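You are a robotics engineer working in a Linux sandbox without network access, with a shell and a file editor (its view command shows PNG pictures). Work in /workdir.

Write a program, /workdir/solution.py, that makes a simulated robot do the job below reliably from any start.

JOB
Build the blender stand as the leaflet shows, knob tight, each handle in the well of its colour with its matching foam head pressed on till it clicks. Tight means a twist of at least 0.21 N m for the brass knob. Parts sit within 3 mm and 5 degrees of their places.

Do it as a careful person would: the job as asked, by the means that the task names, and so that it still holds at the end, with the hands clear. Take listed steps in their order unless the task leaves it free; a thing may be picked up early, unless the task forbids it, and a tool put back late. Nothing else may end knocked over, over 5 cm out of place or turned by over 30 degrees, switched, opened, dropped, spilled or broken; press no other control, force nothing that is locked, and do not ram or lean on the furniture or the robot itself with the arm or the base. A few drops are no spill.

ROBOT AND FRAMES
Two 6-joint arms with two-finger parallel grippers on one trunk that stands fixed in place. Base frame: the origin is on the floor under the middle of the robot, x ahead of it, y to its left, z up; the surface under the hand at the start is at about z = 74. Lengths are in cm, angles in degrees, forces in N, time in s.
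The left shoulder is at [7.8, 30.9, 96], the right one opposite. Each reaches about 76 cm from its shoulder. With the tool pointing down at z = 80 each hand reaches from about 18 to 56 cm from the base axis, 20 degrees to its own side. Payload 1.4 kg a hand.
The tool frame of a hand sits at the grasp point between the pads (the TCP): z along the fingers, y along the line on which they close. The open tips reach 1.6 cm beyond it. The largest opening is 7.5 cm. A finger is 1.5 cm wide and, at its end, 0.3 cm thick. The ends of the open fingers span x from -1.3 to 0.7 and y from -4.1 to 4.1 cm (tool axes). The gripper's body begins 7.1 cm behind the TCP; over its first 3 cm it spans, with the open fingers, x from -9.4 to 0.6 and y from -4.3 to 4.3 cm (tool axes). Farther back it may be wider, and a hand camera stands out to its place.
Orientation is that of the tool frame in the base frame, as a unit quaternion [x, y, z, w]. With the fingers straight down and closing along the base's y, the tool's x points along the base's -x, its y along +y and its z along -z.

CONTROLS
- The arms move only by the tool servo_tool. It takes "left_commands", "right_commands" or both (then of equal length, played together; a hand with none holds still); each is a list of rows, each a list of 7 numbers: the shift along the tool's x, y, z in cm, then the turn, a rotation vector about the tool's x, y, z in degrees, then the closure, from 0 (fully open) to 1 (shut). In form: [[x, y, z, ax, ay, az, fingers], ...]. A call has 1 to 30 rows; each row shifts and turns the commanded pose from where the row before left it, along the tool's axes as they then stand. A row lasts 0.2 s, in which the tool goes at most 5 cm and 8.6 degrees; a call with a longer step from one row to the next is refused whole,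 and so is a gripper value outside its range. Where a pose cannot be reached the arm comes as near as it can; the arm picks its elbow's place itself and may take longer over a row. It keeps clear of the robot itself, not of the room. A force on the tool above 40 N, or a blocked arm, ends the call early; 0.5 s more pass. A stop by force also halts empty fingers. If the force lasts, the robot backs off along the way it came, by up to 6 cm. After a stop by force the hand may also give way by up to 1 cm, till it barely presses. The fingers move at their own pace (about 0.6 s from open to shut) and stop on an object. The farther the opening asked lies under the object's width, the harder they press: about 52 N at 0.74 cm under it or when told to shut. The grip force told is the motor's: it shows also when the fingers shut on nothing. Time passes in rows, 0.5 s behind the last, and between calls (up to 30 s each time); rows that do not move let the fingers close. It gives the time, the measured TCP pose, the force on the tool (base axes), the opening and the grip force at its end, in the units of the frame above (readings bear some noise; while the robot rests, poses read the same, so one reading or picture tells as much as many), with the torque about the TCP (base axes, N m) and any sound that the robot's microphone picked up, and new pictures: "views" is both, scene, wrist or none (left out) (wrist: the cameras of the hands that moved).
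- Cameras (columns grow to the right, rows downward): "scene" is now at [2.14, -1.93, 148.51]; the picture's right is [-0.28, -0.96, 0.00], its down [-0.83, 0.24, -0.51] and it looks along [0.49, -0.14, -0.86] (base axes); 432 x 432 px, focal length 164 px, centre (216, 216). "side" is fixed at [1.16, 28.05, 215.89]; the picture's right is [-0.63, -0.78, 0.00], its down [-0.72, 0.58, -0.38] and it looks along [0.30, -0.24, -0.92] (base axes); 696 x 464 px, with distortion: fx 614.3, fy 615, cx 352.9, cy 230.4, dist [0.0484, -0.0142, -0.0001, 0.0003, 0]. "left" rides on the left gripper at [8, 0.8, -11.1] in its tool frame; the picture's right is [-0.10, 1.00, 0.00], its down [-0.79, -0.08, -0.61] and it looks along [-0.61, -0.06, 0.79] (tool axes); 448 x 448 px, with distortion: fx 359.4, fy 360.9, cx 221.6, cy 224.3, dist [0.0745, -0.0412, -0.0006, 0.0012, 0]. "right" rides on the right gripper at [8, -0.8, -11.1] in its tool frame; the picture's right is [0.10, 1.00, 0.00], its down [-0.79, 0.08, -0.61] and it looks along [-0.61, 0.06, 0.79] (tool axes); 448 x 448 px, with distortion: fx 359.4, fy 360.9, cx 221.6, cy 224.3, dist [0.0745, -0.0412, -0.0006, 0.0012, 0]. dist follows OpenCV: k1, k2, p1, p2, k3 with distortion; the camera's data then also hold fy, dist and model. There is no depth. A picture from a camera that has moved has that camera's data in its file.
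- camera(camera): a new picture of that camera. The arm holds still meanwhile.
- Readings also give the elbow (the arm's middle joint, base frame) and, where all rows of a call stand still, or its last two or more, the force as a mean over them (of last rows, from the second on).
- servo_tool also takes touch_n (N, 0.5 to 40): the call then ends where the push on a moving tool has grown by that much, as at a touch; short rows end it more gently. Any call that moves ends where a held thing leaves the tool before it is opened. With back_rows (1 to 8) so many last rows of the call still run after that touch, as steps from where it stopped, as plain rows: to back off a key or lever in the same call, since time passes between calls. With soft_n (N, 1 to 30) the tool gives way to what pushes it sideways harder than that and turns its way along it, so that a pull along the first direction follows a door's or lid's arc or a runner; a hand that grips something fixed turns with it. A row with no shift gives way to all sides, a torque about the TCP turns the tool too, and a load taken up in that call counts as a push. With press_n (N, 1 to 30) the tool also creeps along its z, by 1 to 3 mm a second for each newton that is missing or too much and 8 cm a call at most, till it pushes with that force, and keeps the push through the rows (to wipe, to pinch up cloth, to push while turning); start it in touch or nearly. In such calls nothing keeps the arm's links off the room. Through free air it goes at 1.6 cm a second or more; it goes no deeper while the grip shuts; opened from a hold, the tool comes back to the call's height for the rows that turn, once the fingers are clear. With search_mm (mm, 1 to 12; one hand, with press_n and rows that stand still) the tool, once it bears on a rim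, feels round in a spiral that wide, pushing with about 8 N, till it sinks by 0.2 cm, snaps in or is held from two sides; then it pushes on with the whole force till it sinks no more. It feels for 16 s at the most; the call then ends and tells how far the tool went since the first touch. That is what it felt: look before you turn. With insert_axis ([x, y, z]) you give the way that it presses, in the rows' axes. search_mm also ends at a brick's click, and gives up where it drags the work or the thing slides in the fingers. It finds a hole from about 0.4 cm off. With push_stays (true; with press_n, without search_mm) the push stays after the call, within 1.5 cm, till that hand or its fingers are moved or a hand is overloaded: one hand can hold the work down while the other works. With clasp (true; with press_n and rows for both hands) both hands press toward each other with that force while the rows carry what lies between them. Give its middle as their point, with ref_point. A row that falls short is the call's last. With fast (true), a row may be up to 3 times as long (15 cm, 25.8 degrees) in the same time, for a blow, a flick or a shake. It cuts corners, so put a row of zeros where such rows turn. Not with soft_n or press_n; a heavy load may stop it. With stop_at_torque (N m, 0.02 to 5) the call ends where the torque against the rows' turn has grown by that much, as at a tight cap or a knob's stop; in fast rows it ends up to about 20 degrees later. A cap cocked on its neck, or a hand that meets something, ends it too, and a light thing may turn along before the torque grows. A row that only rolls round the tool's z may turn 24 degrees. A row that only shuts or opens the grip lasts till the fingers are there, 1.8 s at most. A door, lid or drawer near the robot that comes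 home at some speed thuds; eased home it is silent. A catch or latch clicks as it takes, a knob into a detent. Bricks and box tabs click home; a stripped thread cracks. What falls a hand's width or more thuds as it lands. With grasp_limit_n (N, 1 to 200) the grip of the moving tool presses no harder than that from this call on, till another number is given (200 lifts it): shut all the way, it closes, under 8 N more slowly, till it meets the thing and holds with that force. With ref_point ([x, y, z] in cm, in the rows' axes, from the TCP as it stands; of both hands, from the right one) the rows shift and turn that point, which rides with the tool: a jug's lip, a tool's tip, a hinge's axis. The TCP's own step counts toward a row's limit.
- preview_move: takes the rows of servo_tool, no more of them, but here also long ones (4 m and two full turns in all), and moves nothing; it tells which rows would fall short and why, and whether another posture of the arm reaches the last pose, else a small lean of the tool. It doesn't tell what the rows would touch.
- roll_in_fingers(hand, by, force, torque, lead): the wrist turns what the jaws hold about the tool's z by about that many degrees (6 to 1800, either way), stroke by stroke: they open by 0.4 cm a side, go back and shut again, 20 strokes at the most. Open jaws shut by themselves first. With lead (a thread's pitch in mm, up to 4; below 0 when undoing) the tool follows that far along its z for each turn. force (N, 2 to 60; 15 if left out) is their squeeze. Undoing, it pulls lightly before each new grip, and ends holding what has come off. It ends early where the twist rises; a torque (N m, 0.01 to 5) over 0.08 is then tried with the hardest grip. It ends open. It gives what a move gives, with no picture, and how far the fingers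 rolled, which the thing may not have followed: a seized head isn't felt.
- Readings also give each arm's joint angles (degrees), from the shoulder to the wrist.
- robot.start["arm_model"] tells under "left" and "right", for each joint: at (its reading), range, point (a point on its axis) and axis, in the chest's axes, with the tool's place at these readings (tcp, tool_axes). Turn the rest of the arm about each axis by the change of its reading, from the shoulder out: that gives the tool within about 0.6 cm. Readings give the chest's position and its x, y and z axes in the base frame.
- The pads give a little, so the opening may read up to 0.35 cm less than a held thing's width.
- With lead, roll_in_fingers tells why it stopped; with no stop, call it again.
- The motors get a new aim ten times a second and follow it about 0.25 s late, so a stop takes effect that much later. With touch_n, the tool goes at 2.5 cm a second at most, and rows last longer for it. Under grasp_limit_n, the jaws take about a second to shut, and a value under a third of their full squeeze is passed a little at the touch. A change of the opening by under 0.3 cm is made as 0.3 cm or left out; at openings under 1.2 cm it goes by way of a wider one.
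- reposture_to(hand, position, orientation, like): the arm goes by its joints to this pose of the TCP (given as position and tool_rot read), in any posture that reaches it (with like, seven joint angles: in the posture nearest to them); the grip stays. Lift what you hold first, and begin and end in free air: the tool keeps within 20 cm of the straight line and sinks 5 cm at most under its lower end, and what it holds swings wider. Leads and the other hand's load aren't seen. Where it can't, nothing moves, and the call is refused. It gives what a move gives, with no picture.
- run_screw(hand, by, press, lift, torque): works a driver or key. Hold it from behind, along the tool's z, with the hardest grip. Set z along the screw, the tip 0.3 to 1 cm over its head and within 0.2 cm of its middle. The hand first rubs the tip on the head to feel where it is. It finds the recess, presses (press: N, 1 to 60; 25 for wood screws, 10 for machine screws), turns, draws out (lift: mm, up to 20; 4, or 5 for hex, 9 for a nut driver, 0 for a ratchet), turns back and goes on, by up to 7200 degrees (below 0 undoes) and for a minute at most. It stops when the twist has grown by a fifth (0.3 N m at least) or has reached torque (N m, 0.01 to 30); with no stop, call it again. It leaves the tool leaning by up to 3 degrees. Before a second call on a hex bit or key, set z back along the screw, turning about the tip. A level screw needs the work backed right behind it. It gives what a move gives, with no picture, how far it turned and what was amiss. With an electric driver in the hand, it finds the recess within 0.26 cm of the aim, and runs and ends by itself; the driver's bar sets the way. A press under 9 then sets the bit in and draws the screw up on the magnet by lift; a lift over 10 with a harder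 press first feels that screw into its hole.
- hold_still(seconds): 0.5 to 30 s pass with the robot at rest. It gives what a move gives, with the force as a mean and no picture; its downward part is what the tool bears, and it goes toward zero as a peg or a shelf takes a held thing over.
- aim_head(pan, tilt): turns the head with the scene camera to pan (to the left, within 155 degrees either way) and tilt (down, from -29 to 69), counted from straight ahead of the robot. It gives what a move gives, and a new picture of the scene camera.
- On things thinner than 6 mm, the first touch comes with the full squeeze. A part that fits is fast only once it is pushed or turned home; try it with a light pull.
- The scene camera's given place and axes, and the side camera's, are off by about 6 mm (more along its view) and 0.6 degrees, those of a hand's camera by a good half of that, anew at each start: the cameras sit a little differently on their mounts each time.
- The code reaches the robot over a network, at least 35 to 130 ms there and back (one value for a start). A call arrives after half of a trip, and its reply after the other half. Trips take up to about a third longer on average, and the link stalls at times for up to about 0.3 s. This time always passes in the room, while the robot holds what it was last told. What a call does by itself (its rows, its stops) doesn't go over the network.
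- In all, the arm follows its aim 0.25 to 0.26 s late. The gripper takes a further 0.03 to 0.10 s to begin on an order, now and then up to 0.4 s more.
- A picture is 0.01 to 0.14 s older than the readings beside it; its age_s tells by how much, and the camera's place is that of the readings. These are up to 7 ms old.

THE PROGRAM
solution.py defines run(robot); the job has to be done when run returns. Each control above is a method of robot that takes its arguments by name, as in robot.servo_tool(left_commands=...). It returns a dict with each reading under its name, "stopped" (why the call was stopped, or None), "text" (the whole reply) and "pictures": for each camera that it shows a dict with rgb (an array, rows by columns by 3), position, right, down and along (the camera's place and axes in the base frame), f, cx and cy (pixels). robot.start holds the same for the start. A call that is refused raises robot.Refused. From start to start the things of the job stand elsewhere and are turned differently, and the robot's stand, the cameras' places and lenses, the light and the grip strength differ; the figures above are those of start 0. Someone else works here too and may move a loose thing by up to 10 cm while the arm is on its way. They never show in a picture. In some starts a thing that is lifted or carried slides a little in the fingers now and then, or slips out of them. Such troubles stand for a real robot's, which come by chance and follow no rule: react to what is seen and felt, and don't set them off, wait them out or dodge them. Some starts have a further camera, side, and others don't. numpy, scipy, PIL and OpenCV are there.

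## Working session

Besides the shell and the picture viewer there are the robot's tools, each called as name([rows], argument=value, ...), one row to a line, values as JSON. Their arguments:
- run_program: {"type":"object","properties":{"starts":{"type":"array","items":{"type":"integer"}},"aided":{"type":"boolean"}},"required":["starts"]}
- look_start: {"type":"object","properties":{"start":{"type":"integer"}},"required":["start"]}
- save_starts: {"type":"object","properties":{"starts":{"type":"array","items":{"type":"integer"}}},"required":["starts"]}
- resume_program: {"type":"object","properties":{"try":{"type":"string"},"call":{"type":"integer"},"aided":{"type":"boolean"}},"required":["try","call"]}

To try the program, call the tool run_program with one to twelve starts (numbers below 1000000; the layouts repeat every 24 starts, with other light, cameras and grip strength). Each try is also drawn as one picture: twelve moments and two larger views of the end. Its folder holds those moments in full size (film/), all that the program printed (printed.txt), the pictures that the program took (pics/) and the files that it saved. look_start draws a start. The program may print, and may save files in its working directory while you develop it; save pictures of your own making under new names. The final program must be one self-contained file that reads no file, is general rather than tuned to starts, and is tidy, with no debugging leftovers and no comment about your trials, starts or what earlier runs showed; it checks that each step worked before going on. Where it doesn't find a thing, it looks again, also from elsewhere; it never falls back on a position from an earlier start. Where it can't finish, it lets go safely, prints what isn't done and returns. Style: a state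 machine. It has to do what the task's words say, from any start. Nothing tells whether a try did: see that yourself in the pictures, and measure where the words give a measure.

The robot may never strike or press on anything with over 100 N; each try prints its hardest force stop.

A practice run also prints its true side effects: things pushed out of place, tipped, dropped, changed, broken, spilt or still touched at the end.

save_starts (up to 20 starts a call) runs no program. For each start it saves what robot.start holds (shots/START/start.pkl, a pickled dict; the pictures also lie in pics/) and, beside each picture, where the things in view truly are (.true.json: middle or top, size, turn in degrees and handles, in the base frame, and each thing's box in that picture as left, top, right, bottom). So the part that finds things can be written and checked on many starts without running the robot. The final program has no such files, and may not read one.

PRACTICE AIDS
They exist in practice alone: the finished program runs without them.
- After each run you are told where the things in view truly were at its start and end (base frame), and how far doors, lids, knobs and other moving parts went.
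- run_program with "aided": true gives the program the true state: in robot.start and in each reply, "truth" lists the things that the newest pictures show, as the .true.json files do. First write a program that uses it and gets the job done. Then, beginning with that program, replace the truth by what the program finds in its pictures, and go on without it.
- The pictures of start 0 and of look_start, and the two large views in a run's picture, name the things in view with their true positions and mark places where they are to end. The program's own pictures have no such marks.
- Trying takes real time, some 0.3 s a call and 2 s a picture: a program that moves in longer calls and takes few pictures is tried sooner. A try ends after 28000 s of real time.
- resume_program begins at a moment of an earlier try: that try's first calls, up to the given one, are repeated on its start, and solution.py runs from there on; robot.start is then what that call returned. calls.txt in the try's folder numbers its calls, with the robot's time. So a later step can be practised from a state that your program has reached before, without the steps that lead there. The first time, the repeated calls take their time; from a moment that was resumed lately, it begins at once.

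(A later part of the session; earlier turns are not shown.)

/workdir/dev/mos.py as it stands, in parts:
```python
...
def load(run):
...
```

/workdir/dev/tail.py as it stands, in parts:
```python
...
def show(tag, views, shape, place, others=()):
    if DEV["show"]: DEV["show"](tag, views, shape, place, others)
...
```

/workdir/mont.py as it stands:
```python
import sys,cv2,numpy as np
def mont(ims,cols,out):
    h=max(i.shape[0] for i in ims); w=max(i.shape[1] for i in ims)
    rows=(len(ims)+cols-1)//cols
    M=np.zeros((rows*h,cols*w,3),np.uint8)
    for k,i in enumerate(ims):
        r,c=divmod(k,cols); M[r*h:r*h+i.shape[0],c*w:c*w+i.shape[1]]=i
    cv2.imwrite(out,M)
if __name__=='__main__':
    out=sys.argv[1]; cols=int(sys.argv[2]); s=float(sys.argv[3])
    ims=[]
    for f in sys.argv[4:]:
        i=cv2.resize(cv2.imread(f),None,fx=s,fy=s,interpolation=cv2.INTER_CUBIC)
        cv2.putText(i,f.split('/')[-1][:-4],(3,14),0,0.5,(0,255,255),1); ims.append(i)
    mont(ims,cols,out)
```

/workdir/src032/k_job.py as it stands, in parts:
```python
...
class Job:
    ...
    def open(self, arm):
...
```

View /workdir/v/show.png

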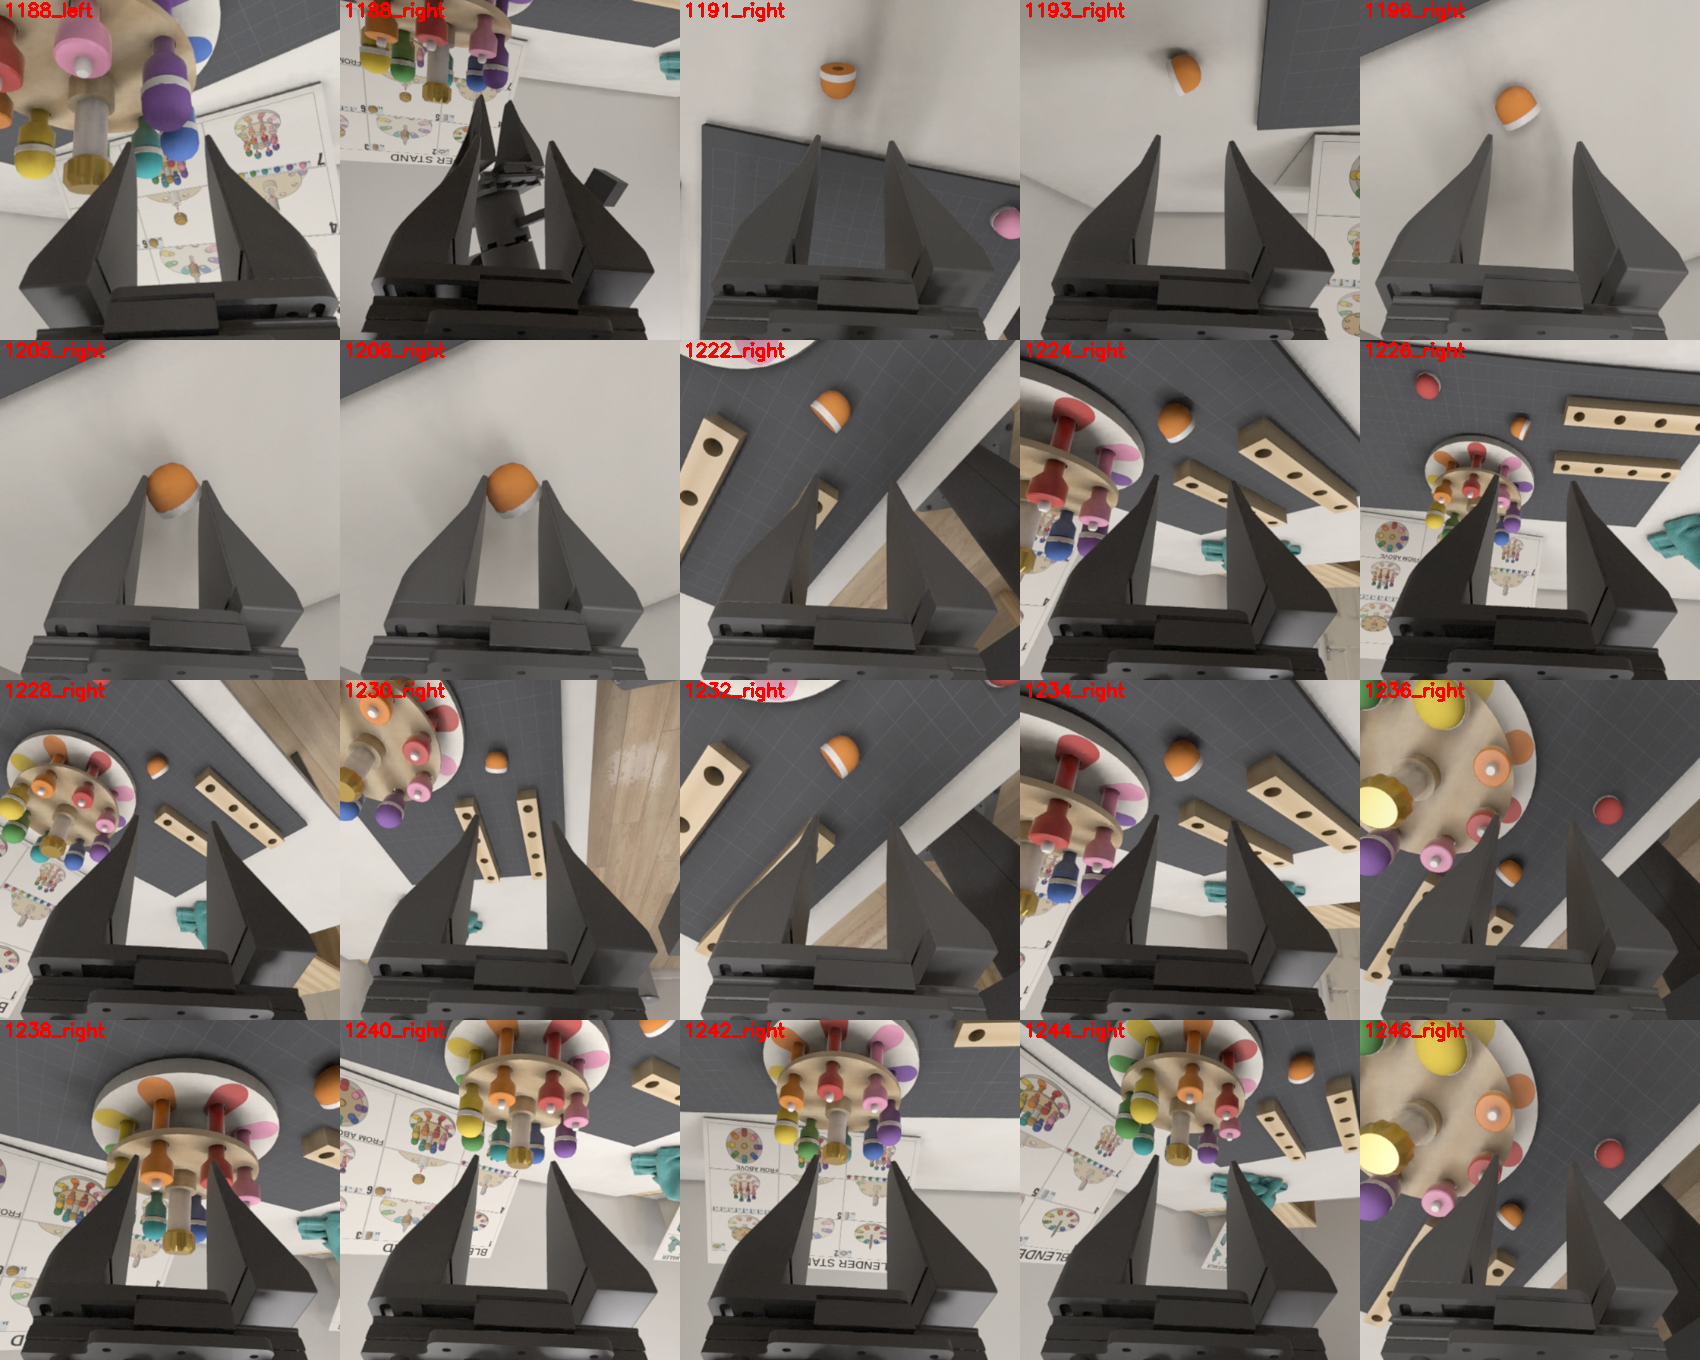

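```bash
cd /workdir; python3 - <<'E'
import glob,os,cv2,json,numpy as np
from mont import mont
ims=[]
for n in [1191,1193,1196,1205,1222,1224,1232,1234,1254,1256,1258,1261,1263,1266,1268,1352,1354,1356,1358,1360,1363,1365,1367,1369,1371,1373,1375,1377,1379,1382,1392,1394,1402,1404,1412,1414,1416,1418,1420,1423,1432,1434,1436,1439,1441,1443,1445,1448]:
    im=cv2.imread(f'runs/032_start313/pics/{n}_right.png'); h=cv2.cvtColor(im,cv2.COLOR_BGR2HSV)
    d=json.load(open(f'runs/032_start313/pics/{n}_right.json')); P=np.array([57.6,-47.5,75.4]) if n<1200 else np.array([43.5,-1.2,76.2])
    v=P-d['position']; z=v@d['along']; u=d['cx']+d['f']*(v@d['right'])/z; w=d['cy']+d['f']*(v@d['down'])/z
    if n==1205: u,w=228,195
    r=int(3.4*d['f']/z) if n!=1205 else 70
    if not(0<u<448 and 0<w<448): continue
    c=cv2.resize(cv2.getRectSubPix(im,(2*r,2*r),(u,w)),(190,190),interpolation=cv2.INTER_CUBIC)
    cv2.putText(c,'%d %.0f/%.0f'%(n,np.degrees(np.arctan2(v[1],v[0])),np.degrees(np.arccos(-v[2]/np.linalg.norm(v)))),(3,14),0,.5,(0,0,255),2); ims.append(c)
mont(ims,9,'v/show.png')
E
```

```text
(no output)
```

View /workdir/v/show.png

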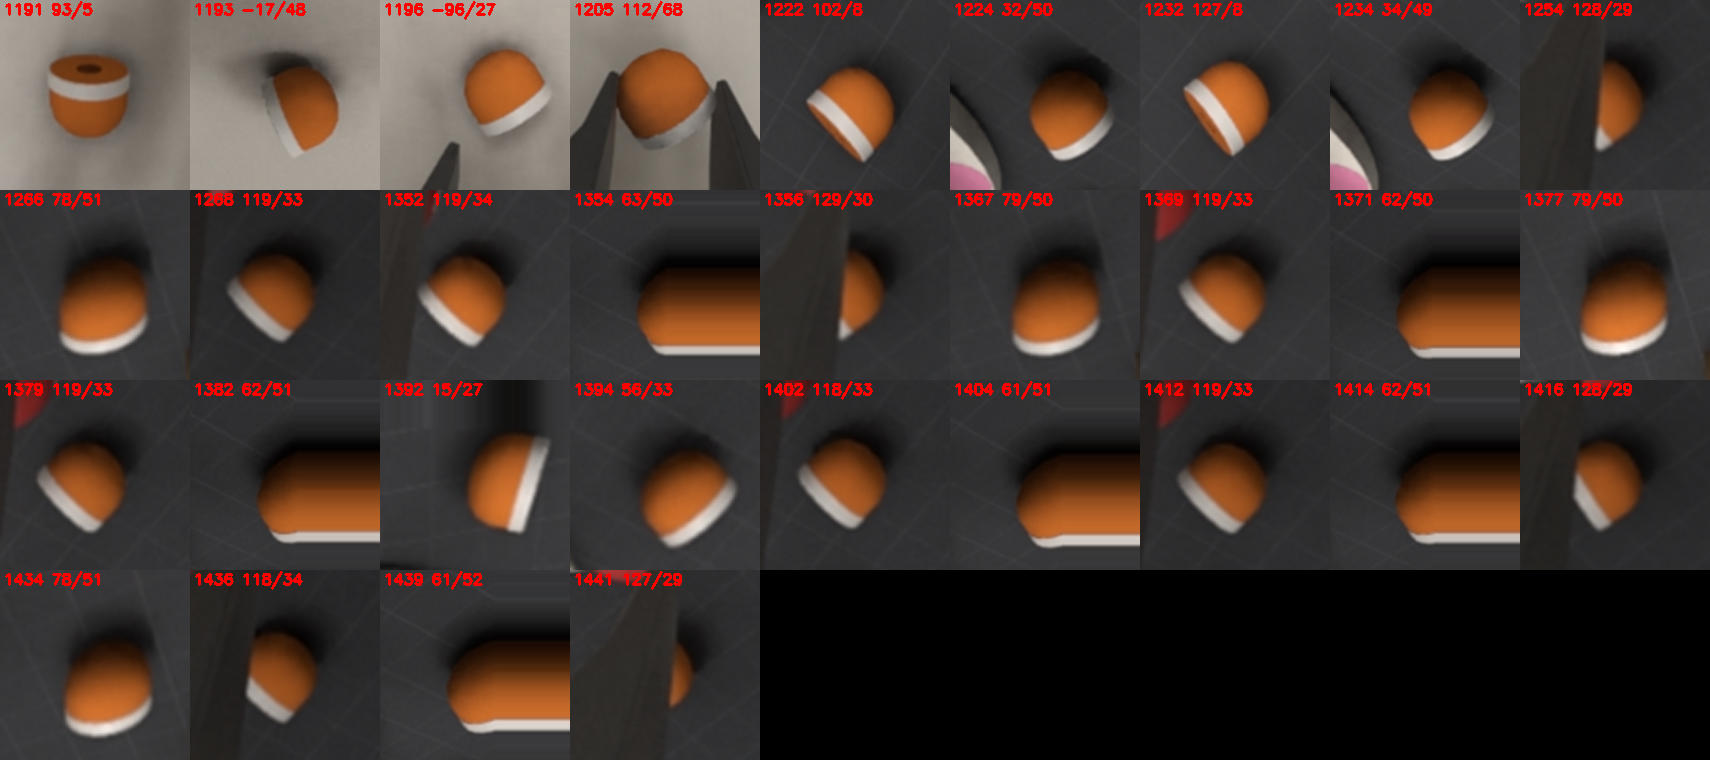

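```bash
cd /workdir && cmp solution.py final032.py && echo same && wc -l solution.py && python3 -m py_compile solution.py && echo compiles && grep -nE "open\(|pickle|truth|# dev|imwrite|\.save\(|json" solution.py; grep -nE "^import|^from" solution.py; ls runs | tail -15
```

```text
same
2588 solution.py
compiles
2487:        self.open(self.arm)
2538:        self.open(arm)
2577:    def open(self, arm):
5:import copy
6:import itertools
7:import math
8:from collections import Counter, namedtuple
10:import cv2
11:import numpy as np
12:from scipy.optimize import least_squares, minimize
13:from scipy.spatial import ConvexHull
14:from scipy.spatial.distance import cdist
15:from scipy.spatial.transform import Rotation
031_start311
031_start64
031_start88
032_start312
032_start313
032_start314
032_start315
032_start316
032_start317
032_start318
032_start319
032_start320
032_start321
032_start322
032_start323
```

```bash
cd /workdir && for s in 312 313 314 315 316 317 318 319 320 321 322 323; do echo "=== $s"; cat runs/032_start$s/printed.txt | tail -25; done
```

```text
=== 312
Trouble: the left arm was stopped (stopped in row 5 (left hand): the held thing left the tool; the commanded pose is now the measured one).
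Trouble: the green head isn't where it was.
The stand is built.
=== 313
Trouble: the yellow head isn't where it was.
Trouble: the orange head isn't in the hand as it should be.
Trouble: the orange head isn't in the hand as it should be.
Trouble: no way to take the orange head.
Trouble: the orange head isn't where it was.
Trouble: no way to take the orange head.
Trouble: the orange head isn't where it was.
Trouble: no way to take the orange head.
Trouble: no way to take the orange head.
Trouble: the fingers missed the orange head.
Trouble: the orange head isn't where it was.
Not done: orange head.
=== 314
Trouble: the holes of the disc aren't right over the wells.
The stand is built.
=== 315
Trouble: the spacer isn't where it was.
The stand is built.
=== 316
Trouble: the knob isn't where it was.
Trouble: the purple head or the stand has shifted.
The stand is built.
=== 317
Trouble: the right arm was stopped (stopped in row 6 (right hand): the held thing left the tool; the commanded pose is now the measured one).
Trouble: the purple head isn't where it was.
The stand is built.
=== 318
The stand is built.
=== 319
The stand is built.
=== 320
The stand is built.
=== 321
The stand is built.
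=== 322
The stand is built.
=== 323
The stand is built.
```

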